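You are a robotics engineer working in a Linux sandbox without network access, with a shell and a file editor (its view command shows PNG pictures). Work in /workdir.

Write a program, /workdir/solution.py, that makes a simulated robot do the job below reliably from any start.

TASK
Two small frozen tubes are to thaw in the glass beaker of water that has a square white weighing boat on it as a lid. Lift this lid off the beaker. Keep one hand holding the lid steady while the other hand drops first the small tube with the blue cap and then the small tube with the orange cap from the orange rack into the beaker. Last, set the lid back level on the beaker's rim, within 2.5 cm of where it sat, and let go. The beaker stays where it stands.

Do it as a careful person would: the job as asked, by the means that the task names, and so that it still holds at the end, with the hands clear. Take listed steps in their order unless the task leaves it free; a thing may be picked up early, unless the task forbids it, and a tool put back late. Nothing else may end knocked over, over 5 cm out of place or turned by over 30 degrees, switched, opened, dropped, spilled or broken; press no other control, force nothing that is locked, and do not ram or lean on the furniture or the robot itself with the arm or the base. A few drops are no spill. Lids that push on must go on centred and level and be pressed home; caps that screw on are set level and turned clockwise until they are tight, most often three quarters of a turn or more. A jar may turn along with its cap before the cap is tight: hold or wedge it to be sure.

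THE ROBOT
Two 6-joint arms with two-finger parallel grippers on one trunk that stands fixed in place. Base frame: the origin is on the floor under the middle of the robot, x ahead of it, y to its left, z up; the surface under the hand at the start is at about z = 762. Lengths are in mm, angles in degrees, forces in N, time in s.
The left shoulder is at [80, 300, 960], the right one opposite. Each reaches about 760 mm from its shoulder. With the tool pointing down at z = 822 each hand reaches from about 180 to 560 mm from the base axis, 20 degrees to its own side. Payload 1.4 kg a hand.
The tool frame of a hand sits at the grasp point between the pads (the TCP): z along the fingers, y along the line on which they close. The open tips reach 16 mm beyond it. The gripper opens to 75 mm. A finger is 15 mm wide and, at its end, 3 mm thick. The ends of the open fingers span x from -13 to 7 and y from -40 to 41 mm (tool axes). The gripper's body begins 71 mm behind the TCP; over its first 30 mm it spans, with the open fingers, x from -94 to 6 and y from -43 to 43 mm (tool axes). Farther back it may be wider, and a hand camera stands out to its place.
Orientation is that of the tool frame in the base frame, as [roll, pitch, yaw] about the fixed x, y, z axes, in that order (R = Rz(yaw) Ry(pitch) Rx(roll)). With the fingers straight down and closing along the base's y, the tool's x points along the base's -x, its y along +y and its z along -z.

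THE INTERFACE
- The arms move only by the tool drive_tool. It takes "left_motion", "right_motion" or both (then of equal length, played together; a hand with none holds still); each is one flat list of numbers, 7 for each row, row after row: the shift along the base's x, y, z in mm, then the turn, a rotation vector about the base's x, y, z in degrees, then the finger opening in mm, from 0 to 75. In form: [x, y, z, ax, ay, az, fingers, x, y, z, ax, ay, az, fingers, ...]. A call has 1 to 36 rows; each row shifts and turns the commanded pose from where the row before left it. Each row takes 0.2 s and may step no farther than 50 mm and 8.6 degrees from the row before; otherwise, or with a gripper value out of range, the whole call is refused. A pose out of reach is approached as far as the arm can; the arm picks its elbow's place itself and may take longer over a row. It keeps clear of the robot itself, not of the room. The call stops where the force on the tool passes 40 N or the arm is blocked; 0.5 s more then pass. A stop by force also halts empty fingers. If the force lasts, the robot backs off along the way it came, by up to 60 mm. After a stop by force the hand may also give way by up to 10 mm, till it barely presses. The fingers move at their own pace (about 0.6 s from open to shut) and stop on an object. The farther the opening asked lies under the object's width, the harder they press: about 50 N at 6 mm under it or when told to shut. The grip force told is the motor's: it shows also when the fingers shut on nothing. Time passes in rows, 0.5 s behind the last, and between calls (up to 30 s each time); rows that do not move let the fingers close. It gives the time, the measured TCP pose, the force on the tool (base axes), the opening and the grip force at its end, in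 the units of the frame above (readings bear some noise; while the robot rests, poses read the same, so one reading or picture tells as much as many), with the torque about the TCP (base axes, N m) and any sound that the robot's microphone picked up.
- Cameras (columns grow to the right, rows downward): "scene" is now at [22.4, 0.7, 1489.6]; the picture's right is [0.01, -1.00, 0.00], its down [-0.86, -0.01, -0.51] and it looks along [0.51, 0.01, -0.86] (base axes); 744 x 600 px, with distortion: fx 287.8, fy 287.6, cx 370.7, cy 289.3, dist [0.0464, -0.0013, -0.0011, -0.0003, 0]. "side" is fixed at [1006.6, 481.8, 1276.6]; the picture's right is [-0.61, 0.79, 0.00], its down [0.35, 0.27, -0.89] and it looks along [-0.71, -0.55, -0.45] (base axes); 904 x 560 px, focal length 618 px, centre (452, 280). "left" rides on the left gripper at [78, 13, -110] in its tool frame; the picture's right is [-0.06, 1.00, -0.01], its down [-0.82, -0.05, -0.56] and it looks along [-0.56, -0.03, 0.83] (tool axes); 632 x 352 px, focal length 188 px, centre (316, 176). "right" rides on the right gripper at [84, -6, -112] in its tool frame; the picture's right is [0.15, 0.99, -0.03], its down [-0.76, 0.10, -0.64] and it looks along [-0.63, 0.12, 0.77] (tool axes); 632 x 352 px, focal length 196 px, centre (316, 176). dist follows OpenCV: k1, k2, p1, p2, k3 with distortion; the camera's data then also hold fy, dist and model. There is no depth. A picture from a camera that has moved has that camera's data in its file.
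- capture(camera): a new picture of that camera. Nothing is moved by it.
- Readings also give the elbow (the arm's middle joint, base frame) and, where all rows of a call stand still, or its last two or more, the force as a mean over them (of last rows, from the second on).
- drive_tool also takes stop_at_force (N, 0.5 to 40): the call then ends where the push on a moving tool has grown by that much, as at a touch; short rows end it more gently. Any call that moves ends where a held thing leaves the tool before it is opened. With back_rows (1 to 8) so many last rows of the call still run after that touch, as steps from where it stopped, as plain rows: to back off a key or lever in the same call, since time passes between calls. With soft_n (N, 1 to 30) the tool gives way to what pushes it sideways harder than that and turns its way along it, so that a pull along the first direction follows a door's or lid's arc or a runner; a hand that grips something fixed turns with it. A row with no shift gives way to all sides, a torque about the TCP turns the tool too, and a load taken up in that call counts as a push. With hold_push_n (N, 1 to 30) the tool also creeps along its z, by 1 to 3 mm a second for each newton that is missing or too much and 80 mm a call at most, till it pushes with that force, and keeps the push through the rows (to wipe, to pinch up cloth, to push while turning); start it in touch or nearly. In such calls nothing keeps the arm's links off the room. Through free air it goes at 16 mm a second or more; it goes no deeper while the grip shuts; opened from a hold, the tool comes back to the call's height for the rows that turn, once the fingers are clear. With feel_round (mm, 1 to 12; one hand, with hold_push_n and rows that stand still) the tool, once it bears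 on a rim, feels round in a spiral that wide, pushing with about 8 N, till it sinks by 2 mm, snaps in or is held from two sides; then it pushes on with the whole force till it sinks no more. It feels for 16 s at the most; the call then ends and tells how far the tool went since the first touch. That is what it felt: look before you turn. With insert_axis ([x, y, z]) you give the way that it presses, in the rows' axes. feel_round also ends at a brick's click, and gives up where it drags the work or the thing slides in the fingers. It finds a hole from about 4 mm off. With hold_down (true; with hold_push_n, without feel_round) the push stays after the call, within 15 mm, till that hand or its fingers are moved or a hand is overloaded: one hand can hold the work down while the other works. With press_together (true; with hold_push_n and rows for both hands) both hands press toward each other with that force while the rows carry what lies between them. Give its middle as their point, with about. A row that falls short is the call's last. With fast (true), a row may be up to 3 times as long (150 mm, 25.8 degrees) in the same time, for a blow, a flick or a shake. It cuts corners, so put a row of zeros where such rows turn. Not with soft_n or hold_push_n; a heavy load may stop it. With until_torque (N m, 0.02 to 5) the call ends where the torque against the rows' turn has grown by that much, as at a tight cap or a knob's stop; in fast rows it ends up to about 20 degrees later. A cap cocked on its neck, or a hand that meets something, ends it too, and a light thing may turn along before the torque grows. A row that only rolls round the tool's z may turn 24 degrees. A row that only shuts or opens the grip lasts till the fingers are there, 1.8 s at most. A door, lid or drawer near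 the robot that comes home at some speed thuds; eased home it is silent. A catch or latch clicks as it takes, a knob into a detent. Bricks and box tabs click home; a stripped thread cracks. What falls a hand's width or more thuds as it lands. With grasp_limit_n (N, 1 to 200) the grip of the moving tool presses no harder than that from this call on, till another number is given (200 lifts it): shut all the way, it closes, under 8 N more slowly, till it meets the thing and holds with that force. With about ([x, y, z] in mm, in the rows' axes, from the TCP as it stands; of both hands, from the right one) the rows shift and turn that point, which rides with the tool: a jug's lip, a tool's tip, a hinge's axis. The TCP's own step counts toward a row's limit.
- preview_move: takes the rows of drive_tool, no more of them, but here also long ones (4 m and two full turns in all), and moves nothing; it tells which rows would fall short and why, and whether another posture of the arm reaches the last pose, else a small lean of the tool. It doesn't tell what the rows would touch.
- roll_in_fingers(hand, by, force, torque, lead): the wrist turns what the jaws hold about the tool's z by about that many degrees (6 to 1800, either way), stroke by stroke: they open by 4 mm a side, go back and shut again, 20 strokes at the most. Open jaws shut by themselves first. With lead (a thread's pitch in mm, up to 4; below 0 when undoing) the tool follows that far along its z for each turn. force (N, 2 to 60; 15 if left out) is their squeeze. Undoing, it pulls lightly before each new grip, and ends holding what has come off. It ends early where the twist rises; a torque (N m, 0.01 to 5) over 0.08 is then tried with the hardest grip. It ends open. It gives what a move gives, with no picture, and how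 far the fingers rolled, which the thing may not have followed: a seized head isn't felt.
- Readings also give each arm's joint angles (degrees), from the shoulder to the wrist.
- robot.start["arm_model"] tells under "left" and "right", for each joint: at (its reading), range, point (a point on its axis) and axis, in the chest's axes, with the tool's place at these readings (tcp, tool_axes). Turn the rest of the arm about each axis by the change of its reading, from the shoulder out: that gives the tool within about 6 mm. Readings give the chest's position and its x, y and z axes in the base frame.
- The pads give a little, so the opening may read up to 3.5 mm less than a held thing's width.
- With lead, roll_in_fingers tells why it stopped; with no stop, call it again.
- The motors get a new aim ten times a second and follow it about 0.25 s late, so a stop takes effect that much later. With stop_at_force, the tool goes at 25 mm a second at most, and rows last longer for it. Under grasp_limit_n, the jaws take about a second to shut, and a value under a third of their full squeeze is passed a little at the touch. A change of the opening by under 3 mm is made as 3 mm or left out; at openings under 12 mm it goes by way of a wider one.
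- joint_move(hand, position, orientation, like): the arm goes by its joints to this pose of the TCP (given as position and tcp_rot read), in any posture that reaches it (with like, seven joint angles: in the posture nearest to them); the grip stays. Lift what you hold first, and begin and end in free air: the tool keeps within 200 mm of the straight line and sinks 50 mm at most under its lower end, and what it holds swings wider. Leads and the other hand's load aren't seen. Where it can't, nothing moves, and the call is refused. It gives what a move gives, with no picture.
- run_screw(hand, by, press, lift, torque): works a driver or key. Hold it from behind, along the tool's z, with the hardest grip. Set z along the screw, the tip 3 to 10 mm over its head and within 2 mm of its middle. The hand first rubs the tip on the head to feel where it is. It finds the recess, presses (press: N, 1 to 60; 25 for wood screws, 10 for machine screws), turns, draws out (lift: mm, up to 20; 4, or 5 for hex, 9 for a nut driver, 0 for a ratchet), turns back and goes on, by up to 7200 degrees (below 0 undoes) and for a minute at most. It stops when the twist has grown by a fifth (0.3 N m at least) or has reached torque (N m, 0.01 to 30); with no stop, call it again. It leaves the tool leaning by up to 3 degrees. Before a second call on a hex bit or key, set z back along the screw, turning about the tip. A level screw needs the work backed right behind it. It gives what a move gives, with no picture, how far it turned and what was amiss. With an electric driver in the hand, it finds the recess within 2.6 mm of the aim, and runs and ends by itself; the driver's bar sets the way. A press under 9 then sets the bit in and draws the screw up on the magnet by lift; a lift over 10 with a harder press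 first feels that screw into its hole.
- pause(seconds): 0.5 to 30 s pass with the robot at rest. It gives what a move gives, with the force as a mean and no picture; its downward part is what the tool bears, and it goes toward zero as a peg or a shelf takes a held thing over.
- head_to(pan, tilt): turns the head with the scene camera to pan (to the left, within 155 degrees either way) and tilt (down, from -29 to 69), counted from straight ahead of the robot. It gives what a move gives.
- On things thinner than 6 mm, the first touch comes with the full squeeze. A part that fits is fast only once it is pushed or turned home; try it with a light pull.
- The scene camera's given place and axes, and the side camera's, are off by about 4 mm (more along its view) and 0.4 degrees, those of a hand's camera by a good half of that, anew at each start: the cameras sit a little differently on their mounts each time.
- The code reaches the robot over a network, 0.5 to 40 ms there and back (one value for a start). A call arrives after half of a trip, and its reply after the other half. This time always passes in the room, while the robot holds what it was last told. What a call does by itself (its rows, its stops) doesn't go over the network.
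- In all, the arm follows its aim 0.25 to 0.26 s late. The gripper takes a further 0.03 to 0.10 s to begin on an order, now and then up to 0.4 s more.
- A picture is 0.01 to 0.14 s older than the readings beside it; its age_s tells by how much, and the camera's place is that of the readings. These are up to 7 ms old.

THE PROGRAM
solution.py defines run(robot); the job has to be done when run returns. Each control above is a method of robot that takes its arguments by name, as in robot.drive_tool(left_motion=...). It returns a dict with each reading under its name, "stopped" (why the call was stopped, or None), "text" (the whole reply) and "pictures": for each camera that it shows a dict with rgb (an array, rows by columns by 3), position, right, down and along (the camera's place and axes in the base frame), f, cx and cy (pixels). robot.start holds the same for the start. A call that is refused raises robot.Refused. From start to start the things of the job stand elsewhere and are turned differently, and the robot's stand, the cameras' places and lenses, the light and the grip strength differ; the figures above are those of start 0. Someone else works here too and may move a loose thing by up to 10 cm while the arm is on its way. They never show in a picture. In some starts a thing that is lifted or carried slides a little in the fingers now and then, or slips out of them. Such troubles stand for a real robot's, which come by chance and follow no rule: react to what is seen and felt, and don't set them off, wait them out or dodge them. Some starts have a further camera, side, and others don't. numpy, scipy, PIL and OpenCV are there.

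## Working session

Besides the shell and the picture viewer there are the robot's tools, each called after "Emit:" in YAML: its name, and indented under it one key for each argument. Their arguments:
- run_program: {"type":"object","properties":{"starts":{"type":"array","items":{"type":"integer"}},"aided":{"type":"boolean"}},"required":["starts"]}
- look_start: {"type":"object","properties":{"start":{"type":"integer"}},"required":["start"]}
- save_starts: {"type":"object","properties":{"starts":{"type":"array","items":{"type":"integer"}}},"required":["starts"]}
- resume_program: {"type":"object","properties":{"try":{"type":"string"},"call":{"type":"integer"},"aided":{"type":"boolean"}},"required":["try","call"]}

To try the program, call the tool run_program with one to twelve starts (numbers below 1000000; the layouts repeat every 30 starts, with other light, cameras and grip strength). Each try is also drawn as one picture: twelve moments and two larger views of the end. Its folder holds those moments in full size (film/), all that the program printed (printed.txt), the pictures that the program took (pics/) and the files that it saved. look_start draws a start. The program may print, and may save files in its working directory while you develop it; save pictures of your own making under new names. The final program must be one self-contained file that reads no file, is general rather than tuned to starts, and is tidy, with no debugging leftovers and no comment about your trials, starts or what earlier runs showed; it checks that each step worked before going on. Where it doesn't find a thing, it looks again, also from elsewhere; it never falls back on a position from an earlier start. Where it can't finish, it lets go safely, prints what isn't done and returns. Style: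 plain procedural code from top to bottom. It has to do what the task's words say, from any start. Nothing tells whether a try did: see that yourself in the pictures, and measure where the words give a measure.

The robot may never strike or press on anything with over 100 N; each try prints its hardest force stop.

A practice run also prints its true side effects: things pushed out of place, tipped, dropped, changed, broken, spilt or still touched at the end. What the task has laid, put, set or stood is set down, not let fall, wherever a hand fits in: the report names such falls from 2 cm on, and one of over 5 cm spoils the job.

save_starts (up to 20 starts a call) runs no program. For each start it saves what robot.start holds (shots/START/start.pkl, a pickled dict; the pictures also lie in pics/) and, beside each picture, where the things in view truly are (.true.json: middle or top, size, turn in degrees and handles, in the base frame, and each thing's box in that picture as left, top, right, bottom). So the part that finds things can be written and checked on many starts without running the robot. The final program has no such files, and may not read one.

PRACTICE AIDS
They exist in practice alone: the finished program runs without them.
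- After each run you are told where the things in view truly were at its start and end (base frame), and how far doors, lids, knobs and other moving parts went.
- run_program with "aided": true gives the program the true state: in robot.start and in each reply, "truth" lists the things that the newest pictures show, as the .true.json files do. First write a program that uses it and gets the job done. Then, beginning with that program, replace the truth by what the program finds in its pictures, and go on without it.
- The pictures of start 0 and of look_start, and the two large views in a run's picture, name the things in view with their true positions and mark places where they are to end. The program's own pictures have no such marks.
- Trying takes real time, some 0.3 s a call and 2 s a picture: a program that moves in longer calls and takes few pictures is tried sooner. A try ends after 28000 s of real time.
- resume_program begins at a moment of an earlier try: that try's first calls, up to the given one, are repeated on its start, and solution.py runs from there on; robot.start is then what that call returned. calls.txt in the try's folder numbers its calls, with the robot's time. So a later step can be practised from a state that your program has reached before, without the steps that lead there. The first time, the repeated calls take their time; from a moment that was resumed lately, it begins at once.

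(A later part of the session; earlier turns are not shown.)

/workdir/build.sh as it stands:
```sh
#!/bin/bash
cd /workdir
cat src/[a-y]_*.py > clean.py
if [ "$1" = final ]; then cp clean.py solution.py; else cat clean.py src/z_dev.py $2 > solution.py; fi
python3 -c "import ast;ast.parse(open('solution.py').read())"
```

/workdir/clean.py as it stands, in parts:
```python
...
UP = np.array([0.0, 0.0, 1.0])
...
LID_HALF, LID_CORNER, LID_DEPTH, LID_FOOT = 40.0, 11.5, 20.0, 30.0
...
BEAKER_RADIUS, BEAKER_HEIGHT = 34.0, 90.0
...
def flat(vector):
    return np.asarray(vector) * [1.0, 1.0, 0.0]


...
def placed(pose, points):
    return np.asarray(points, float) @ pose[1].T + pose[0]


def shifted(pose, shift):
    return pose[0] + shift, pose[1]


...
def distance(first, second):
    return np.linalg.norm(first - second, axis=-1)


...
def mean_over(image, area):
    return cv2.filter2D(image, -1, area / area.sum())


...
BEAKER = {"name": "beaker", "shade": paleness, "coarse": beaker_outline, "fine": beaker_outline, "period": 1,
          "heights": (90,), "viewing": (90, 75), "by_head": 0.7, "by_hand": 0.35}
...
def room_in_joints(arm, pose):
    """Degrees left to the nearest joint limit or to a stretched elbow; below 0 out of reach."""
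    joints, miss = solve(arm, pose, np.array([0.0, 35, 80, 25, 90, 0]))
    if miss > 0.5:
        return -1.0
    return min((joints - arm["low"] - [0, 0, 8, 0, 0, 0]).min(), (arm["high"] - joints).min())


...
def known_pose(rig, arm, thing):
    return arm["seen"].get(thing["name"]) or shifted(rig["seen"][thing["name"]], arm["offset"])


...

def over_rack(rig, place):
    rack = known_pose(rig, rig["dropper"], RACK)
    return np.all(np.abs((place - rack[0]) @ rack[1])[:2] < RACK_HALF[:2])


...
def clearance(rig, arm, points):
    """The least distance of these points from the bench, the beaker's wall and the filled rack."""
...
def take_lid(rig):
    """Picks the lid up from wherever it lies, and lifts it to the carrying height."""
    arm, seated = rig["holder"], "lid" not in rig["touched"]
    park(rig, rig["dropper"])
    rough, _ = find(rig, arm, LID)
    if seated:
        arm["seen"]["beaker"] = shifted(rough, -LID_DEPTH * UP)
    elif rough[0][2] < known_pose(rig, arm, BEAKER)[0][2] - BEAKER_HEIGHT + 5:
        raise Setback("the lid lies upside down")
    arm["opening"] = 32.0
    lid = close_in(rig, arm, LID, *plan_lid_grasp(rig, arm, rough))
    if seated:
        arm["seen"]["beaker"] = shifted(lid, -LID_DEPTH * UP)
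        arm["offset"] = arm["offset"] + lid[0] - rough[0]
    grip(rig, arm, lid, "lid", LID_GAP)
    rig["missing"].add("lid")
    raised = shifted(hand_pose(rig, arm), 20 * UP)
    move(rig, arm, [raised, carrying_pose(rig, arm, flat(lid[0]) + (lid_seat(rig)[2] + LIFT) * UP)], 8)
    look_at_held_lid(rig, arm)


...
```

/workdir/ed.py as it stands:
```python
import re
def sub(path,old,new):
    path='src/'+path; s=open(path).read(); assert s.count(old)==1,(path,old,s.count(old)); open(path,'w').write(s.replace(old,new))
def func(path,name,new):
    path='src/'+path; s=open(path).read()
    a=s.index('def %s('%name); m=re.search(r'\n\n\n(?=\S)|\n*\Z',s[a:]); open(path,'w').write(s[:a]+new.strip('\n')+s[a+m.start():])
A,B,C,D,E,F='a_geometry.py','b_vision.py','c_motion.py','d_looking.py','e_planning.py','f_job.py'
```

View /workdir/v/a.png

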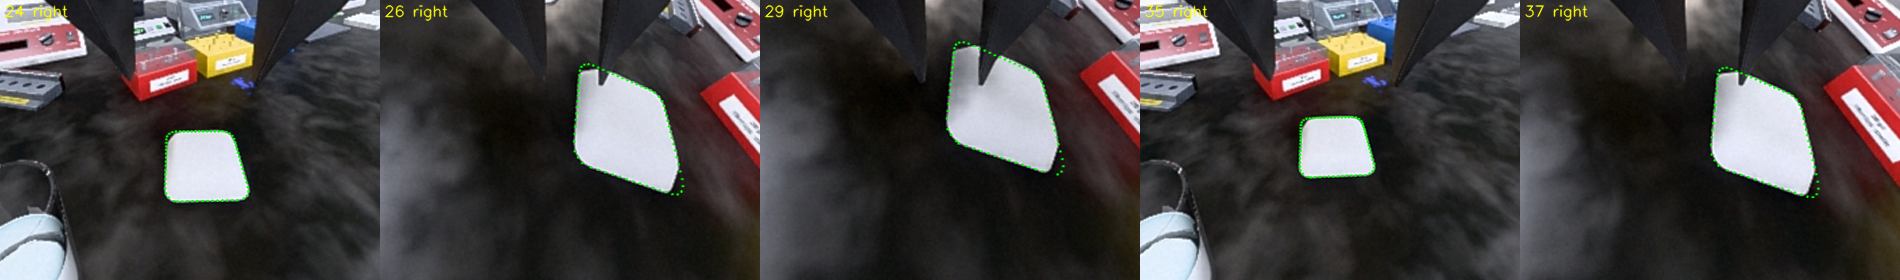

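```bash
cd /workdir && python3 - <<'E'
from ed import *
sub(F,'- BEAKER_HEIGHT + 5:','- BEAKER_HEIGHT + 0.55 * LID_DEPTH:')
E
./build.sh; python3 - <<'E'
import ast,re,collections
s=open('/workdir/clean.py').read(); t=ast.parse(s)
names=collections.Counter(n.id for n in ast.walk(t) if isinstance(n,ast.Name) and isinstance(n.ctx,ast.Load))
for n in t.body:
    if isinstance(n,(ast.FunctionDef,ast.ClassDef)) and not names[n.name]: print('unused',n.name)
    if isinstance(n,ast.Assign):
        for x in ast.walk(n.targets[0]):
            if isinstance(x,ast.Name) and not names[x.id]: print('unused',x.id)
import builtins
top={n.name for n in t.body if isinstance(n,(ast.FunctionDef,ast.ClassDef))}|{x.id for n in t.body if isinstance(n,ast.Assign) for x in ast.walk(n.targets[0]) if isinstance(x,ast.Name)}|set(dir(builtins))|{'np','cv2','itertools','ndimage','cdist','Rotation'}
for f in t.body:
    if isinstance(f,ast.FunctionDef):
        used={n.id for n in ast.walk(f) if isinstance(n,ast.Name) and isinstance(n.ctx,ast.Load)}
        st={n.id for n in ast.walk(f) if isinstance(n,ast.Name) and isinstance(n.ctx,ast.Store)}|{a.arg for a in ast.walk(f) if isinstance(a,ast.arg)}|{g.name for g in ast.walk(f) if isinstance(g,ast.FunctionDef) and g is not f}
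        if st-used-{'_'}: print(f.name,'unused locals',st-used-{'_'})
        if used-st-top: print(f.name,'undefined',used-st-top)
        if st&(top-set(dir(builtins))): print(f.name,'shadows',st&top)
for i,l in enumerate(s.split('\n')):
    if len(l)>120: print(i+1,len(l),l)
print(collections.Counter(re.findall(r'\["(\w+)"\]',s)))
E
```

```text
unused run
box_outline unused locals {'pixel'}
beaker_outline unused locals {'pixel'}
give_up undefined {'setback'}
run undefined {'setback'}
376 123         inner, outer = (mean_over(top_view, area) / np.maximum(mean_over(visible, area), 0.5) for area in (inside, around))
941 121         if clearance(rig, arm, placed(pose, points) + 30 * UP) > 25 and room_in_joints(arm, shifted(pose, 130 * UP)) > 0:
1157 126     elif colour in rig["touched"] and distance(flat(arm["last_held"]), flat(known_pose(rig, arm, BEAKER)[0])) < BEAKER_RADIUS:
Counter({'load': 25, 'name': 18, 'position': 17, 'tool': 14, 'dropper': 14, 'seen': 13, 'reading': 11, 'rgb': 10, 'holder': 10, 'opening': 9, 'offset': 9, 'pose': 9, 'missing': 9, 'score': 8, 'lead': 8, 'touched': 8, 'hidden': 7, 'twist': 7, 'robot': 6, 'twist_cov': 6, 'focal': 4, 'points': 4, 'low': 4, 'high': 4, 'aim': 4, 'last_held': 4, 'setbacks': 4, 'overview': 4, 'beaker': 4, 'f': 3, 'axes': 3, 'period': 3, 'pictures': 3, 'stopped': 3, 'camera': 3, 'lid': 3, 'right': 2, 'down': 2, 'along': 2, 'cx': 2, 'cy': 2, 'dist': 2, 'shade': 2, 'at': 2, 'head': 2, 'heights': 2, 'by_hand': 2, 'others': 2, 'viewing': 2, 'centre': 1, 'coarse': 1, 'arm_model': 1, 'range': 1, 'point': 1, 'axis': 1, 'tcp': 1, 'tool_axes': 1, 'text': 1, 'scene': 1, 'field': 1})
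```

```bash
cd /workdir && python3 - <<'E'
from ed import *
sub(B,'''        inner, outer = (mean_over(top_view, area) / np.maximum(mean_over(visible, area), 0.5) for area in (inside, around))
''','''        inner, outer = (mean_over(top_view, area) / np.maximum(mean_over(visible, area), 0.5)
                        for area in (inside, around))
''')
sub(E,'''        if clearance(rig, arm, placed(pose, points) + 30 * UP) > 25 and room_in_joints(arm, shifted(pose, 130 * UP)) > 0:
''','''        free = clearance(rig, arm, placed(pose, points) + 30 * UP)
        if free > 25 and room_in_joints(arm, shifted(pose, 130 * UP)) > 0:
''')
sub(F,'''    elif colour in rig["touched"] and distance(flat(arm["last_held"]), flat(known_pose(rig, arm, BEAKER)[0])) < BEAKER_RADIUS:
''','''    elif colour in rig["touched"] and over_beaker(rig, arm["last_held"]):
''')
sub(D,'''def over_rack(''','''def over_beaker(rig, place):
    return distance(flat(place), flat(known_pose(rig, rig["dropper"], BEAKER)[0])) < BEAKER_RADIUS


def over_rack(''')
E
./build.sh; awk 'length>120' clean.py; rm -rf src_v4; cp -r src src_v4
```

```text
(no output)
```

Emit:
run_program:
  starts: [3002,3034,30065,60097,90129,120161,150193,210015,300017,450016,600001,750008]

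```text
start 3002: the program ran to its end; ended at 127 s after 70 calls; force stops 0; side effects: none; picture: runs/020_start3002/film.png
truly, at the start (base frame, mm): weighing boat middle [488.0, -144.0, 860.0], turned -133.0 degrees; frozen buffer tube middle [612.0, 179.0, 784.0], turned 7.0 degrees; salt beaker middle [488.0, -144.0, 805.0], turned -133.0 degrees; master mix tube middle [601.0, 132.0, 784.0], turned 150.0 degrees; cell suspension tube cap middle [620.0, 351.0, 808.0], turned -78.0 degrees; medium pipette tip middle [624.0, -322.0, 787.0], turned -4.0 degrees; medium pipette tip middle [618.0, -370.0, 787.0], turned -4.0 degrees; cell suspension tube middle [620.0, 351.0, 784.0], turned -78.0 degrees; water blank tube cap middle [624.0, 225.0, 808.0], turned -129.0 degrees; small pipette tip middle [627.0, -236.0, 786.0], turned -37.0 degrees; library tube cap middle [621.0, 399.0, 808.0], turned -72.0 degrees; small pipette tip middle [621.0, -203.0, 786.0], turned -37.0 degrees; frozen buffer tube cap middle [612.0, 179.0, 808.0], turned 7.0 degrees; water blank tube middle [624.0, 225.0, 784.0], turned -129.0 degrees; library tube middle [621.0, 399.0, 784.0], turned -72.0 degrees; medium pipette tip middle [645.0, -349.0, 787.0], turned -4.0 degrees
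truly, at the end (base frame, mm): weighing boat middle [489.0, -142.0, 860.0], turned -134.0 degrees; frozen buffer tube middle [493.0, -147.0, 770.0], turned 44.0 degrees; salt beaker middle [488.0, -144.0, 805.0], turned -133.0 degrees; master mix tube middle [479.0, -150.0, 776.0], turned 158.0 degrees; master mix tube cap middle [487.0, -128.0, 784.0], turned 158.0 degrees; frozen buffer tube cap middle [474.0, -131.0, 770.0], turned 44.0 degrees; cell suspension tube cap middle [620.0, 351.0, 808.0], turned -78.0 degrees; medium pipette tip middle [618.0, -370.0, 787.0], turned -4.0 degrees; library tube cap middle [621.0, 399.0, 808.0], turned -72.0 degrees; medium pipette tip middle [624.0, -322.0, 787.0], turned -4.0 degrees; dna tube cap middle [622.0, 447.0, 808.0], turned -116.0 degrees; cell suspension tube middle [620.0, 351.0, 784.0], turned -78.0 degrees; library tube middle [621.0, 399.0, 784.0], turned -72.0 degrees; water blank tube cap middle [623.0, 226.0, 808.0], turned -129.0 degrees; medium pipette tip middle [645.0, -349.0, 787.0], turned -4.0 degrees; small pipette tip middle [627.0, -236.0, 786.0], turned -37.0 degrees
truly, parts that move: small tip box lid turns from 0 (shut) to 115 (open) degrees: -0 at the start, -0 to -0 on the way, -0 at the end
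Done: both tubes are in the beaker, and the lid is back on it.

start 3034: the program ran to its end; ended at 126 s after 69 calls; force stops 0; side effects: none; picture: runs/020_start3034/film.png
truly, at the start (base frame, mm): weighing boat middle [522.0, -160.0, 864.0], turned -145.0 degrees; frozen buffer tube middle [547.0, 92.0, 788.0], turned -68.0 degrees; salt beaker middle [522.0, -160.0, 809.0], turned -145.0 degrees; master mix tube middle [532.0, 46.0, 788.0], turned -28.0 degrees; library tube cap middle [568.0, 311.0, 812.0], turned -73.0 degrees; cell suspension tube cap middle [567.0, 263.0, 812.0], turned -79.0 degrees; dna tube cap middle [570.0, 359.0, 812.0], turned -117.0 degrees; library tube middle [568.0, 311.0, 788.0], turned -73.0 degrees; cell suspension tube middle [567.0, 263.0, 788.0], turned -79.0 degrees; dna tube middle [570.0, 359.0, 788.0], turned -117.0 degrees; sample rack middle [592.0, 298.0, 777.0], turned -92.0 degrees; fresh tube cap middle [616.0, 310.0, 812.0], turned -109.0 degrees; small tip box lid middle [626.0, -308.0, 823.0], turned to -0.0 degrees (shut 0.0, open 115.0); digest tube cap middle [614.0, 262.0, 812.0], turned -115.0 degrees; bead tube cap middle [618.0, 357.0, 812.0], turned -103.0 degrees; fresh tube middle [616.0, 310.0, 788.0], turned -109.0 degrees
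truly, at the end (base frame, mm): weighing boat middle [524.0, -160.0, 864.0], turned -145.0 degrees; frozen buffer tube middle [528.0, -168.0, 774.0], turned -110.0 degrees; salt beaker middle [522.0, -160.0, 809.0], turned -145.0 degrees; master mix tube middle [524.0, -161.0, 782.0], turned 143.0 degrees; dna tube cap middle [570.0, 359.0, 812.0], turned -117.0 degrees; library tube cap middle [568.0, 311.0, 812.0], turned -73.0 degrees; cell suspension tube cap middle [567.0, 263.0, 812.0], turned -79.0 degrees; dna tube middle [570.0, 359.0, 788.0], turned -117.0 degrees; library tube middle [568.0, 311.0, 788.0], turned -73.0 degrees; frozen buffer tube cap middle [505.0, -159.0, 774.0], turned -110.0 degrees; cell suspension tube middle [567.0, 263.0, 788.0], turned -79.0 degrees; bead tube cap middle [618.0, 357.0, 812.0], turned -103.0 degrees; small tip box lid middle [626.0, -308.0, 823.0], turned to -0.0 degrees (shut 0.0, open 115.0); fresh tube cap middle [616.0, 310.0, 812.0], turned -109.0 degrees; sample rack middle [592.0, 298.0, 777.0], turned -92.0 degrees; master mix tube cap middle [527.0, -138.0, 775.0], turned 143.0 degrees
truly, parts that move: small tip box lid turns from 0 (shut) to 115 (open) degrees: -0 at the start, -0 to -0 on the way, -0 at the end; top tube drawer slides from 0 (shut) to 440 (open) mm: 0 at the start, 0 to 0 on the way, 0 at the end; medium tip box lid turns from 0 (shut) to 115 (open) degrees: 105.1 at the start, 105.1 to 105.1 on the way, 105.1 at the end
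Done: both tubes are in the beaker, and the lid is back on it.

start 30065: the program ran to its end; ended at 138 s after 78 calls; force stops 0; side effects: none; picture: runs/020_start30065/film.png
truly, at the start (base frame, mm): weighing boat middle [516.0, 78.0, 853.0], turned -123.0 degrees; frozen buffer tube middle [456.0, 242.0, 776.0], turned -91.0 degrees; salt beaker middle [516.0, 78.0, 798.0], turned -123.0 degrees; master mix tube middle [479.0, 200.0, 776.0], turned 1.0 degrees; cell suspension tube cap middle [329.0, 370.0, 801.0], turned -82.0 degrees; digest tube cap middle [377.0, 366.0, 801.0], turned -118.0 degrees; water blank tube cap middle [433.0, 284.0, 801.0], turned -86.0 degrees; library tube cap middle [333.0, 418.0, 801.0], turned -76.0 degrees; cell suspension tube middle [329.0, 370.0, 776.0], turned -82.0 degrees; frozen buffer tube cap middle [456.0, 242.0, 801.0], turned -91.0 degrees; fresh tube cap middle [381.0, 414.0, 801.0], turned -112.0 degrees; digest tube middle [377.0, 366.0, 776.0], turned -118.0 degrees; water blank tube middle [433.0, 284.0, 776.0], turned -86.0 degrees; primer tube cap middle [475.0, 307.0, 801.0], turned -72.0 degrees; library tube middle [333.0, 418.0, 776.0], turned -76.0 degrees; master mix tube cap middle [479.0, 200.0, 801.0], turned 1.0 degrees
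truly, at the end (base frame, mm): weighing boat middle [516.0, 78.0, 853.0], turned -122.0 degrees; frozen buffer tube middle [517.0, 68.0, 762.0], turned -115.0 degrees; salt beaker middle [516.0, 79.0, 798.0], turned -122.0 degrees; master mix tube middle [520.0, 85.0, 762.0], turned 76.0 degrees; cell suspension tube cap middle [329.0, 370.0, 801.0], turned -82.0 degrees; library tube cap middle [333.0, 418.0, 801.0], turned -76.0 degrees; digest tube cap middle [377.0, 366.0, 801.0], turned -118.0 degrees; fresh tube cap middle [381.0, 414.0, 801.0], turned -112.0 degrees; cell suspension tube middle [329.0, 370.0, 776.0], turned -82.0 degrees; dna tube cap middle [337.0, 466.0, 801.0], turned -120.0 degrees; library tube middle [333.0, 418.0, 776.0], turned -76.0 degrees; digest tube middle [377.0, 366.0, 776.0], turned -118.0 degrees; bead tube cap middle [385.0, 462.0, 801.0], turned -106.0 degrees; sample rack middle [356.0, 404.0, 766.0], turned -95.0 degrees; fresh tube middle [381.0, 414.0, 776.0], turned -112.0 degrees; water blank tube cap middle [433.0, 284.0, 801.0], turned -86.0 degrees
Setback: the tube with the orange cap does not show in the beaker
The orange cap is not in sight; its tube left the hand over the beaker and lies nowhere else.
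Done: both tubes are in the beaker, and the lid is back on it.

start 60097: the program ran to its end; ended at 128 s after 70 calls; force stops 0; side effects: none; picture: runs/020_start60097/film.png
truly, at the start (base frame, mm): weighing boat middle [470.0, -175.0, 854.0], turned 52.0 degrees; frozen buffer tube middle [638.0, 76.0, 778.0], turned -150.0 degrees; salt beaker middle [470.0, -175.0, 799.0], turned 52.0 degrees; master mix tube middle [653.0, 30.0, 778.0], turned 128.0 degrees; dna tube cap middle [609.0, 350.0, 802.0], turned -107.0 degrees; library tube cap middle [615.0, 302.0, 802.0], turned -63.0 degrees; dna tube middle [609.0, 350.0, 778.0], turned -107.0 degrees; cell suspension tube cap middle [622.0, 255.0, 802.0], turned -69.0 degrees; library tube middle [615.0, 302.0, 778.0], turned -63.0 degrees; cell suspension tube middle [622.0, 255.0, 778.0], turned -69.0 degrees; sample rack middle [641.0, 294.0, 767.0], turned -82.0 degrees; bead tube cap middle [656.0, 357.0, 802.0], turned -93.0 degrees; fresh tube cap middle [663.0, 309.0, 802.0], turned -99.0 degrees; bead tube middle [656.0, 357.0, 778.0], turned -93.0 degrees; digest tube cap middle [670.0, 262.0, 802.0], turned -105.0 degrees; fresh tube middle [663.0, 309.0, 778.0], turned -99.0 degrees
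truly, at the end (base frame, mm): weighing boat middle [470.0, -175.0, 854.0], turned 53.0 degrees; frozen buffer tube middle [480.0, -176.0, 764.0], turned -134.0 degrees; salt beaker middle [470.0, -175.0, 799.0], turned 52.0 degrees; master mix tube middle [467.0, -181.0, 764.0], turned 48.0 degrees; master mix tube cap middle [449.0, -165.0, 764.0], turned 48.0 degrees; frozen buffer tube cap middle [462.0, -160.0, 764.0], turned -134.0 degrees; dna tube cap middle [609.0, 350.0, 802.0], turned -107.0 degrees; library tube cap middle [615.0, 302.0, 802.0], turned -63.0 degrees; dna tube middle [609.0, 350.0, 778.0], turned -107.0 degrees; cell suspension tube cap middle [622.0, 255.0, 802.0], turned -69.0 degrees; library tube middle [615.0, 302.0, 778.0], turned -63.0 degrees; cell suspension tube middle [622.0, 255.0, 778.0], turned -69.0 degrees; bead tube cap middle [656.0, 357.0, 802.0], turned -93.0 degrees; fresh tube cap middle [663.0, 309.0, 802.0], turned -99.0 degrees; sample rack middle [641.0, 294.0, 767.0], turned -82.0 degrees; bead tube middle [656.0, 357.0, 778.0], turned -93.0 degrees
truly, parts that move: small tip box lid turns from 0 (shut) to 115 (open) degrees: -0 at the start, -0 to -0 on the way, -0 at the end; top tube drawer slides from 0 (shut) to 440 (open) mm: 0 at the start, 0 to 0 on the way, 0 at the end
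Done: both tubes are in the beaker, and the lid is back on it.

start 90129: the program ran to its end; ended at 128 s after 70 calls; force stops 0; side effects: none; picture: runs/020_start90129/film.png
truly, at the start (base frame, mm): weighing boat middle [537.0, -168.0, 857.0], turned 11.0 degrees; frozen buffer tube middle [512.0, 178.0, 780.0], turned 97.0 degrees; salt beaker middle [537.0, -168.0, 802.0], turned 11.0 degrees; master mix tube middle [526.0, 132.0, 780.0], turned -138.0 degrees; water blank tube cap middle [498.0, 224.0, 805.0], turned -98.0 degrees; cell suspension tube cap middle [508.0, 363.0, 805.0], turned -68.0 degrees; water blank tube middle [498.0, 224.0, 780.0], turned -98.0 degrees; cell suspension tube middle [508.0, 363.0, 780.0], turned -68.0 degrees; library tube cap middle [501.0, 410.0, 805.0], turned -62.0 degrees; primer tube cap middle [544.0, 237.0, 805.0], turned -84.0 degrees; frozen buffer tube cap middle [512.0, 178.0, 805.0], turned 97.0 degrees; library tube middle [501.0, 410.0, 780.0], turned -62.0 degrees; primer tube middle [544.0, 237.0, 780.0], turned -84.0 degrees; digest tube cap middle [556.0, 370.0, 805.0], turned -104.0 degrees; sample rack middle [526.0, 402.0, 770.0], turned -81.0 degrees; dna tube cap middle [493.0, 458.0, 805.0], turned -106.0 degrees
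truly, at the end (base frame, mm): weighing boat middle [536.0, -166.0, 857.0], turned 12.0 degrees; frozen buffer tube middle [546.0, -163.0, 766.0], turned 59.0 degrees; salt beaker middle [537.0, -168.0, 802.0], turned 11.0 degrees; master mix tube middle [535.0, -170.0, 772.0], turned -172.0 degrees; cell suspension tube cap middle [508.0, 363.0, 805.0], turned -68.0 degrees; library tube cap middle [501.0, 410.0, 805.0], turned -62.0 degrees; dna tube cap middle [493.0, 458.0, 805.0], turned -106.0 degrees; water blank tube cap middle [497.0, 222.0, 805.0], turned -98.0 degrees; cell suspension tube middle [508.0, 363.0, 780.0], turned -68.0 degrees; library tube middle [501.0, 410.0, 780.0], turned -62.0 degrees; dna tube middle [493.0, 458.0, 780.0], turned -106.0 degrees; water blank tube middle [497.0, 222.0, 780.0], turned -98.0 degrees; digest tube cap middle [556.0, 370.0, 805.0], turned -104.0 degrees; fresh tube cap middle [548.0, 418.0, 805.0], turned -98.0 degrees; sample rack middle [526.0, 402.0, 770.0], turned -81.0 degrees; primer tube cap middle [543.0, 236.0, 805.0], turned -84.0 degrees
truly, parts that move: small tip box lid turns from 0 (shut) to 115 (open) degrees: -0 at the start, -0 to -0 on the way, -0 at the end
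Done: both tubes are in the beaker, and the lid is back on it.

start 120161: the program ran to its end; ended at 128 s after 71 calls; force stops 0; side effects: none; picture: runs/020_start120161/film.png
truly, at the start (base frame, mm): weighing boat middle [532.0, -145.0, 868.0], turned 62.0 degrees; frozen buffer tube middle [559.0, 72.0, 792.0], turned 0.0 degrees; salt beaker middle [532.0, -145.0, 813.0], turned 62.0 degrees; master mix tube middle [594.0, 41.0, 792.0], turned -177.0 degrees; dna tube cap middle [400.0, 282.0, 816.0], turned -73.0 degrees; bead tube cap middle [435.0, 314.0, 816.0], turned -59.0 degrees; library tube cap middle [432.0, 246.0, 816.0], turned -29.0 degrees; dna tube middle [400.0, 282.0, 792.0], turned -73.0 degrees; fresh tube cap middle [467.0, 278.0, 816.0], turned -65.0 degrees; bead tube middle [435.0, 314.0, 792.0], turned -59.0 degrees; library tube middle [432.0, 246.0, 792.0], turned -29.0 degrees; fresh tube middle [467.0, 278.0, 792.0], turned -65.0 degrees; sample rack middle [458.0, 253.0, 781.0], turned -48.0 degrees; cell suspension tube cap middle [464.0, 210.0, 816.0], turned -35.0 degrees; digest tube cap middle [499.0, 242.0, 816.0], turned -71.0 degrees; cell suspension tube middle [464.0, 210.0, 792.0], turned -35.0 degrees
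truly, at the end (base frame, mm): weighing boat middle [532.0, -146.0, 868.0], turned 62.0 degrees; frozen buffer tube middle [535.0, -155.0, 778.0], turned -91.0 degrees; salt beaker middle [532.0, -145.0, 813.0], turned 62.0 degrees; master mix tube middle [531.0, -148.0, 786.0], turned -131.0 degrees; used tip pot middle [314.0, 446.0, 818.0], turned -51.0 degrees; dna tube cap middle [400.0, 282.0, 816.0], turned -73.0 degrees; bead tube cap middle [435.0, 314.0, 816.0], turned -59.0 degrees; dna tube middle [400.0, 282.0, 792.0], turned -73.0 degrees; library tube cap middle [432.0, 246.0, 816.0], turned -29.0 degrees; bead tube middle [435.0, 314.0, 792.0], turned -59.0 degrees; fresh tube cap middle [467.0, 278.0, 816.0], turned -65.0 degrees; library tube middle [432.0, 246.0, 792.0], turned -29.0 degrees; fresh tube middle [467.0, 278.0, 792.0], turned -65.0 degrees; cell suspension tube cap middle [464.0, 210.0, 816.0], turned -35.0 degrees; sample rack middle [458.0, 253.0, 781.0], turned -48.0 degrees; digest tube cap middle [499.0, 242.0, 816.0], turned -71.0 degrees
truly, parts that move: small tip box lid turns from 0 (shut) to 115 (open) degrees: -0 at the start, -0 to -0 on the way, -0 at the end
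Done: both tubes are in the beaker, and the lid is back on it.

start 150193: the program ran to its end; ended at 124 s after 69 calls; force stops 0; side effects: none; picture: runs/020_start150193/film.png
truly, at the start (base frame, mm): weighing boat middle [489.0, -134.0, 867.0], turned -83.0 degrees; frozen buffer tube middle [542.0, 130.0, 791.0], turned 149.0 degrees; salt beaker middle [489.0, -134.0, 812.0], turned -83.0 degrees; master mix tube middle [550.0, 83.0, 791.0], turned -116.0 degrees; cell suspension tube cap middle [530.0, 306.0, 816.0], turned -70.0 degrees; library tube cap middle [525.0, 354.0, 816.0], turned -64.0 degrees; cell suspension tube middle [530.0, 306.0, 791.0], turned -70.0 degrees; library tube middle [525.0, 354.0, 791.0], turned -64.0 degrees; dna tube cap middle [519.0, 402.0, 816.0], turned -108.0 degrees; dna tube middle [519.0, 402.0, 791.0], turned -108.0 degrees; sample rack middle [550.0, 345.0, 780.0], turned -83.0 degrees; digest tube cap middle [578.0, 312.0, 816.0], turned -106.0 degrees; water blank tube cap middle [534.0, 177.0, 816.0], turned -105.0 degrees; fresh tube cap middle [573.0, 359.0, 816.0], turned -100.0 degrees; digest tube middle [578.0, 312.0, 791.0], turned -106.0 degrees; water blank tube middle [534.0, 177.0, 791.0], turned -105.0 degrees
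truly, at the end (base frame, mm): weighing boat middle [490.0, -134.0, 867.0], turned -83.0 degrees; frozen buffer tube middle [491.0, -147.0, 777.0], turned 77.0 degrees; salt beaker middle [489.0, -135.0, 812.0], turned -83.0 degrees; master mix tube middle [491.0, -132.0, 777.0], turned -102.0 degrees; dna tube cap middle [519.0, 402.0, 816.0], turned -108.0 degrees; library tube cap middle [525.0, 354.0, 816.0], turned -64.0 degrees; cell suspension tube cap middle [530.0, 306.0, 816.0], turned -70.0 degrees; dna tube middle [519.0, 402.0, 791.0], turned -108.0 degrees; library tube middle [525.0, 354.0, 791.0], turned -64.0 degrees; cell suspension tube middle [530.0, 306.0, 791.0], turned -70.0 degrees; bead tube cap middle [567.0, 407.0, 816.0], turned -94.0 degrees; fresh tube cap middle [573.0, 359.0, 816.0], turned -100.0 degrees; sample rack middle [550.0, 345.0, 780.0], turned -83.0 degrees; digest tube cap middle [578.0, 312.0, 816.0], turned -106.0 degrees; water blank tube cap middle [533.0, 177.0, 816.0], turned -106.0 degrees; frozen buffer tube cap middle [467.0, -142.0, 778.0], turned 77.0 degrees
truly, parts that move: small tip box lid turns from 0 (shut) to 115 (open) degrees: -0 at the start, -0 to -0 on the way, -0 at the end
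Done: both tubes are in the beaker, and the lid is back on it.

start 210015: the program ran to its end; ended at 127 s after 69 calls; force stops 0; side effects: none; picture: runs/020_start210015/film.png
truly, at the start (base frame, mm): weighing boat middle [514.0, -49.0, 852.0], turned -138.0 degrees; frozen buffer tube middle [433.0, 267.0, 776.0], turned 115.0 degrees; salt beaker middle [514.0, -49.0, 797.0], turned -138.0 degrees; master mix tube middle [476.0, 245.0, 776.0], turned 8.0 degrees; water blank tube cap middle [390.0, 288.0, 800.0], turned -51.0 degrees; frozen buffer tube cap middle [433.0, 267.0, 800.0], turned 115.0 degrees; cell suspension tube cap middle [310.0, 372.0, 800.0], turned -22.0 degrees; water blank tube middle [390.0, 288.0, 776.0], turned -51.0 degrees; primer tube cap middle [411.0, 331.0, 800.0], turned -37.0 degrees; library tube cap middle [271.0, 400.0, 800.0], turned -16.0 degrees; master mix tube cap middle [476.0, 245.0, 800.0], turned 8.0 degrees; cell suspension tube middle [310.0, 372.0, 776.0], turned -22.0 degrees; light balance tube cap middle [454.0, 310.0, 800.0], turned -43.0 degrees; digest tube cap middle [338.0, 411.0, 800.0], turned -58.0 degrees; primer tube middle [411.0, 331.0, 776.0], turned -37.0 degrees; dna tube cap middle [232.0, 427.0, 800.0], turned -60.0 degrees
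truly, at the end (base frame, mm): weighing boat middle [515.0, -50.0, 852.0], turned -138.0 degrees; frozen buffer tube middle [509.0, -57.0, 762.0], turned 39.0 degrees; salt beaker middle [514.0, -49.0, 797.0], turned -138.0 degrees; master mix tube middle [525.0, -42.0, 762.0], turned 52.0 degrees; cell suspension tube cap middle [310.0, 372.0, 800.0], turned -22.0 degrees; library tube cap middle [271.0, 400.0, 800.0], turned -16.0 degrees; digest tube cap middle [338.0, 411.0, 800.0], turned -58.0 degrees; fresh tube cap middle [299.0, 439.0, 800.0], turned -52.0 degrees; dna tube cap middle [232.0, 427.0, 800.0], turned -60.0 degrees; water blank tube cap middle [389.0, 289.0, 800.0], turned -51.0 degrees; cell suspension tube middle [310.0, 372.0, 776.0], turned -22.0 degrees; primer tube cap middle [410.0, 333.0, 800.0], turned -37.0 degrees; bead tube cap middle [259.0, 466.0, 800.0], turned -46.0 degrees; library tube middle [271.0, 400.0, 776.0], turned -16.0 degrees; digest tube middle [338.0, 411.0, 776.0], turned -58.0 degrees; sample rack middle [294.0, 412.0, 765.0], turned -35.0 degrees
truly, parts that move: small tip box lid turns from 0 (shut) to 115 (open) degrees: -0 at the start, -0 to -0 on the way, -0 at the end
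Done: both tubes are in the beaker, and the lid is back on it.

start 300017: the program ran to its end; ended at 123 s after 70 calls; force stops 0; side effects: none; picture: runs/020_start300017/film.png
truly, at the start (base frame, mm): weighing boat middle [476.0, -163.0, 860.0], turned -35.0 degrees; frozen buffer tube middle [492.0, 113.0, 784.0], turned -28.0 degrees; salt beaker middle [476.0, -163.0, 805.0], turned -35.0 degrees; master mix tube middle [487.0, 66.0, 784.0], turned -155.0 degrees; library tube cap middle [474.0, 321.0, 808.0], turned -61.0 degrees; cell suspension tube cap middle [482.0, 273.0, 808.0], turned -67.0 degrees; dna tube cap middle [466.0, 368.0, 808.0], turned -105.0 degrees; library tube middle [474.0, 321.0, 784.0], turned -61.0 degrees; cell suspension tube middle [482.0, 273.0, 784.0], turned -67.0 degrees; dna tube middle [466.0, 368.0, 784.0], turned -105.0 degrees; fresh tube cap middle [521.0, 329.0, 808.0], turned -97.0 degrees; sample rack middle [500.0, 313.0, 773.0], turned -80.0 degrees; digest tube cap middle [530.0, 281.0, 808.0], turned -103.0 degrees; bead tube cap middle [513.0, 376.0, 808.0], turned -91.0 degrees; fresh tube middle [521.0, 329.0, 784.0], turned -97.0 degrees; digest tube middle [530.0, 281.0, 784.0], turned -103.0 degrees
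truly, at the end (base frame, mm): weighing boat middle [479.0, -164.0, 860.0], turned -35.0 degrees; frozen buffer tube middle [482.0, -160.0, 770.0], turned 37.0 degrees; salt beaker middle [476.0, -163.0, 805.0], turned -35.0 degrees; master mix tube middle [472.0, -167.0, 775.0], turned 173.0 degrees; dna tube cap middle [466.0, 368.0, 808.0], turned -105.0 degrees; library tube cap middle [474.0, 321.0, 808.0], turned -61.0 degrees; cell suspension tube cap middle [482.0, 273.0, 808.0], turned -67.0 degrees; dna tube middle [466.0, 368.0, 784.0], turned -105.0 degrees; library tube middle [474.0, 321.0, 784.0], turned -61.0 degrees; bead tube cap middle [513.0, 376.0, 808.0], turned -91.0 degrees; cell suspension tube middle [482.0, 273.0, 784.0], turned -67.0 degrees; fresh tube cap middle [521.0, 329.0, 808.0], turned -97.0 degrees; sample rack middle [500.0, 313.0, 773.0], turned -80.0 degrees; digest tube cap middle [530.0, 281.0, 808.0], turned -103.0 degrees; fresh tube middle [521.0, 329.0, 784.0], turned -97.0 degrees; digest tube middle [530.0, 281.0, 784.0], turned -103.0 degrees
truly, parts that move: small tip box lid turns from 0 (shut) to 115 (open) degrees: -0 at the start, -0 to -0 on the way, -0 at the end; medium tip box lid turns from 0 (shut) to 115 (open) degrees: 105.1 at the start, 105.1 to 105.1 on the way, 105.1 at the end
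Done: both tubes are in the beaker, and the lid is back on it.

start 450016: the program ran to its end; ended at 137 s after 75 calls; force stops 0; side effects: none; picture: runs/020_start450016/film.png
truly, at the start (base frame, mm): weighing boat middle [475.0, -22.0, 859.0], turned 61.0 degrees; frozen buffer tube middle [637.0, 53.0, 783.0], turned -166.0 degrees; salt beaker middle [475.0, -22.0, 804.0], turned 61.0 degrees; master mix tube middle [593.0, 34.0, 783.0], turned -73.0 degrees; small tip box lid middle [432.0, -317.0, 818.0], turned to -0.0 degrees (shut 0.0, open 115.0); small pipette tip middle [406.0, -311.0, 785.0], turned -44.0 degrees; small pipette tip middle [440.0, -309.0, 785.0], turned -44.0 degrees; small pipette tip middle [408.0, -345.0, 785.0], turned -44.0 degrees; small pipette tip middle [438.0, -275.0, 785.0], turned -44.0 degrees; small tip box middle [432.0, -318.0, 780.0], turned -132.0 degrees; small pipette tip middle [442.0, -343.0, 785.0], turned -44.0 degrees; small pipette tip middle [474.0, -307.0, 785.0], turned -44.0 degrees; medium pipette tip middle [349.0, -373.0, 786.0], turned -44.0 degrees; medium pipette tip middle [382.0, -408.0, 786.0], turned -44.0 degrees; medium pipette tip middle [348.0, -407.0, 786.0], turned -44.0 degrees; medium pipette tip middle [314.0, -406.0, 786.0], turned -44.0 degrees
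truly, at the end (base frame, mm): weighing boat middle [476.0, -21.0, 859.0], turned 60.0 degrees; frozen buffer tube middle [477.0, -22.0, 769.0], turned -101.0 degrees; salt beaker middle [475.0, -22.0, 804.0], turned 61.0 degrees; master mix tube middle [475.0, -22.0, 778.0], turned 34.0 degrees; medium tip box lid middle [387.0, -467.0, 841.0], turned to 105.1 degrees (shut 0.0, open 115.0); medium pipette tip middle [349.0, -373.0, 786.0], turned -44.0 degrees; medium pipette tip middle [314.0, -406.0, 786.0], turned -44.0 degrees; medium pipette tip middle [348.0, -407.0, 786.0], turned -44.0 degrees; medium pipette tip middle [313.0, -440.0, 786.0], turned -44.0 degrees; small tip box lid middle [432.0, -317.0, 818.0], turned to -0.0 degrees (shut 0.0, open 115.0); large pipette tip middle [252.0, -470.0, 797.0], turned -44.0 degrees; medium pipette tip middle [382.0, -408.0, 786.0], turned -44.0 degrees; medium pipette tip middle [347.0, -441.0, 786.0], turned -44.0 degrees; medium tip box middle [339.0, -415.0, 781.0], turned -137.0 degrees; large pipette tip middle [287.0, -503.0, 797.0], turned -44.0 degrees; large tip box lid middle [297.0, -561.0, 863.0], turned to 105.2 degrees (shut 0.0, open 115.0)
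truly, parts that move: small tip box lid turns from 0 (shut) to 115 (open) degrees: -0 at the start, -0 to -0 on the way, -0 at the end; medium tip box lid turns from 0 (shut) to 115 (open) degrees: 105.1 at the start, 105.1 to 105.1 on the way, 105.1 at the end; large tip box lid turns from 0 (shut) to 115 (open) degrees: 105.2 at the start, 105.2 to 105.2 on the way, 105.2 at the end
Done: both tubes are in the beaker, and the lid is back on it.

start 600001: the program ran to its end; ended at 131 s after 71 calls; force stops 0; side effects: none; picture: runs/020_start600001/film.png
truly, at the start (base frame, mm): weighing boat middle [551.0, -101.0, 855.0], turned 128.0 degrees; frozen buffer tube middle [540.0, 146.0, 778.0], turned 51.0 degrees; salt beaker middle [551.0, -101.0, 800.0], turned 128.0 degrees; master mix tube middle [563.0, 104.0, 778.0], turned -91.0 degrees; library tube cap middle [379.0, 290.0, 803.0], turned -24.0 degrees; fresh tube cap middle [412.0, 326.0, 803.0], turned -60.0 degrees; cell suspension tube cap middle [415.0, 258.0, 803.0], turned -30.0 degrees; digest tube cap middle [447.0, 293.0, 803.0], turned -66.0 degrees; dna tube cap middle [344.0, 323.0, 803.0], turned -68.0 degrees; bead tube cap middle [376.0, 358.0, 803.0], turned -54.0 degrees; library tube middle [379.0, 290.0, 778.0], turned -24.0 degrees; fresh tube middle [412.0, 326.0, 778.0], turned -60.0 degrees; sample rack middle [404.0, 300.0, 768.0], turned -43.0 degrees; cell suspension tube middle [415.0, 258.0, 778.0], turned -30.0 degrees; digest tube middle [447.0, 293.0, 778.0], turned -66.0 degrees; dna tube middle [344.0, 323.0, 778.0], turned -68.0 degrees
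truly, at the end (base frame, mm): weighing boat middle [552.0, -99.0, 855.0], turned 128.0 degrees; frozen buffer tube middle [555.0, -108.0, 764.0], turned 38.0 degrees; salt beaker middle [551.0, -101.0, 800.0], turned 128.0 degrees; master mix tube middle [564.0, -101.0, 770.0], turned 28.0 degrees; dna tube cap middle [344.0, 323.0, 803.0], turned -68.0 degrees; bead tube cap middle [376.0, 358.0, 803.0], turned -54.0 degrees; library tube cap middle [379.0, 290.0, 803.0], turned -24.0 degrees; fresh tube cap middle [412.0, 326.0, 803.0], turned -60.0 degrees; dna tube middle [344.0, 323.0, 778.0], turned -68.0 degrees; bead tube middle [376.0, 358.0, 778.0], turned -54.0 degrees; cell suspension tube cap middle [415.0, 258.0, 803.0], turned -30.0 degrees; library tube middle [379.0, 290.0, 778.0], turned -24.0 degrees; digest tube cap middle [447.0, 293.0, 803.0], turned -66.0 degrees; fresh tube middle [412.0, 326.0, 778.0], turned -60.0 degrees; sample rack middle [404.0, 300.0, 768.0], turned -43.0 degrees; cell suspension tube middle [415.0, 258.0, 778.0], turned -30.0 degrees
Done: both tubes are in the beaker, and the lid is back on it.

start 750008: the program ran to its end; ended at 136 s after 74 calls; force stops 0; side effects: none; picture: runs/020_start750008/film.png
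truly, at the start (base frame, mm): weighing boat middle [674.0, -3.0, 853.0], turned 74.0 degrees; frozen buffer tube middle [561.0, 302.0, 777.0], turned -134.0 degrees; salt beaker middle [674.0, -3.0, 798.0], turned 74.0 degrees; master mix tube middle [591.0, 264.0, 777.0], turned 171.0 degrees; cell suspension tube cap middle [441.0, 403.0, 801.0], turned -25.0 degrees; library tube cap middle [403.0, 433.0, 801.0], turned -19.0 degrees; water blank tube cap middle [531.0, 339.0, 801.0], turned -76.0 degrees; dna tube cap middle [365.0, 462.0, 801.0], turned -63.0 degrees; cell suspension tube middle [441.0, 403.0, 777.0], turned -25.0 degrees; frozen buffer tube cap middle [561.0, 302.0, 801.0], turned -134.0 degrees; library tube middle [403.0, 433.0, 777.0], turned -19.0 degrees; master mix tube cap middle [591.0, 264.0, 801.0], turned 171.0 degrees; water blank tube middle [531.0, 339.0, 777.0], turned -76.0 degrees; dna tube middle [365.0, 462.0, 777.0], turned -63.0 degrees; digest tube cap middle [471.0, 441.0, 801.0], turned -61.0 degrees; fresh tube cap middle [433.0, 471.0, 801.0], turned -55.0 degrees
truly, at the end (base frame, mm): weighing boat middle [677.0, -6.0, 853.0], turned 74.0 degrees; frozen buffer tube middle [678.0, -6.0, 763.0], turned -109.0 degrees; salt beaker middle [674.0, -3.0, 798.0], turned 74.0 degrees; master mix tube middle [678.0, 7.0, 767.0], turned 133.0 degrees; dna tube cap middle [365.0, 462.0, 801.0], turned -63.0 degrees; library tube cap middle [403.0, 433.0, 801.0], turned -19.0 degrees; cell suspension tube cap middle [441.0, 403.0, 801.0], turned -25.0 degrees; dna tube middle [365.0, 462.0, 777.0], turned -63.0 degrees; library tube middle [403.0, 433.0, 777.0], turned -19.0 degrees; bead tube cap middle [395.0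, 500.0, 801.0], turned -49.0 degrees; used tip pot middle [246.0, 526.0, 803.0], turned -41.0 degrees; cell suspension tube middle [441.0, 403.0, 777.0], turned -25.0 degrees; digest tube cap middle [471.0, 441.0, 801.0], turned -61.0 degrees; sample rack middle [427.0, 444.0, 766.0], turned -38.0 degrees; bead tube middle [395.0, 500.0, 777.0], turned -49.0 degrees; water blank tube cap middle [529.0, 340.0, 801.0], turned -77.0 degrees
truly, parts that move: small tip box lid turns from 0 (shut) to 115 (open) degrees: -0 at the start, -0 to -0 on the way, -0 at the end; mini spinner power switch turns from 0 (shut) to 22 (open) degrees: 22 at the start, 22 to 22 on the way, 22 at the end
Done: both tubes are in the beaker, and the lid is back on it.
```

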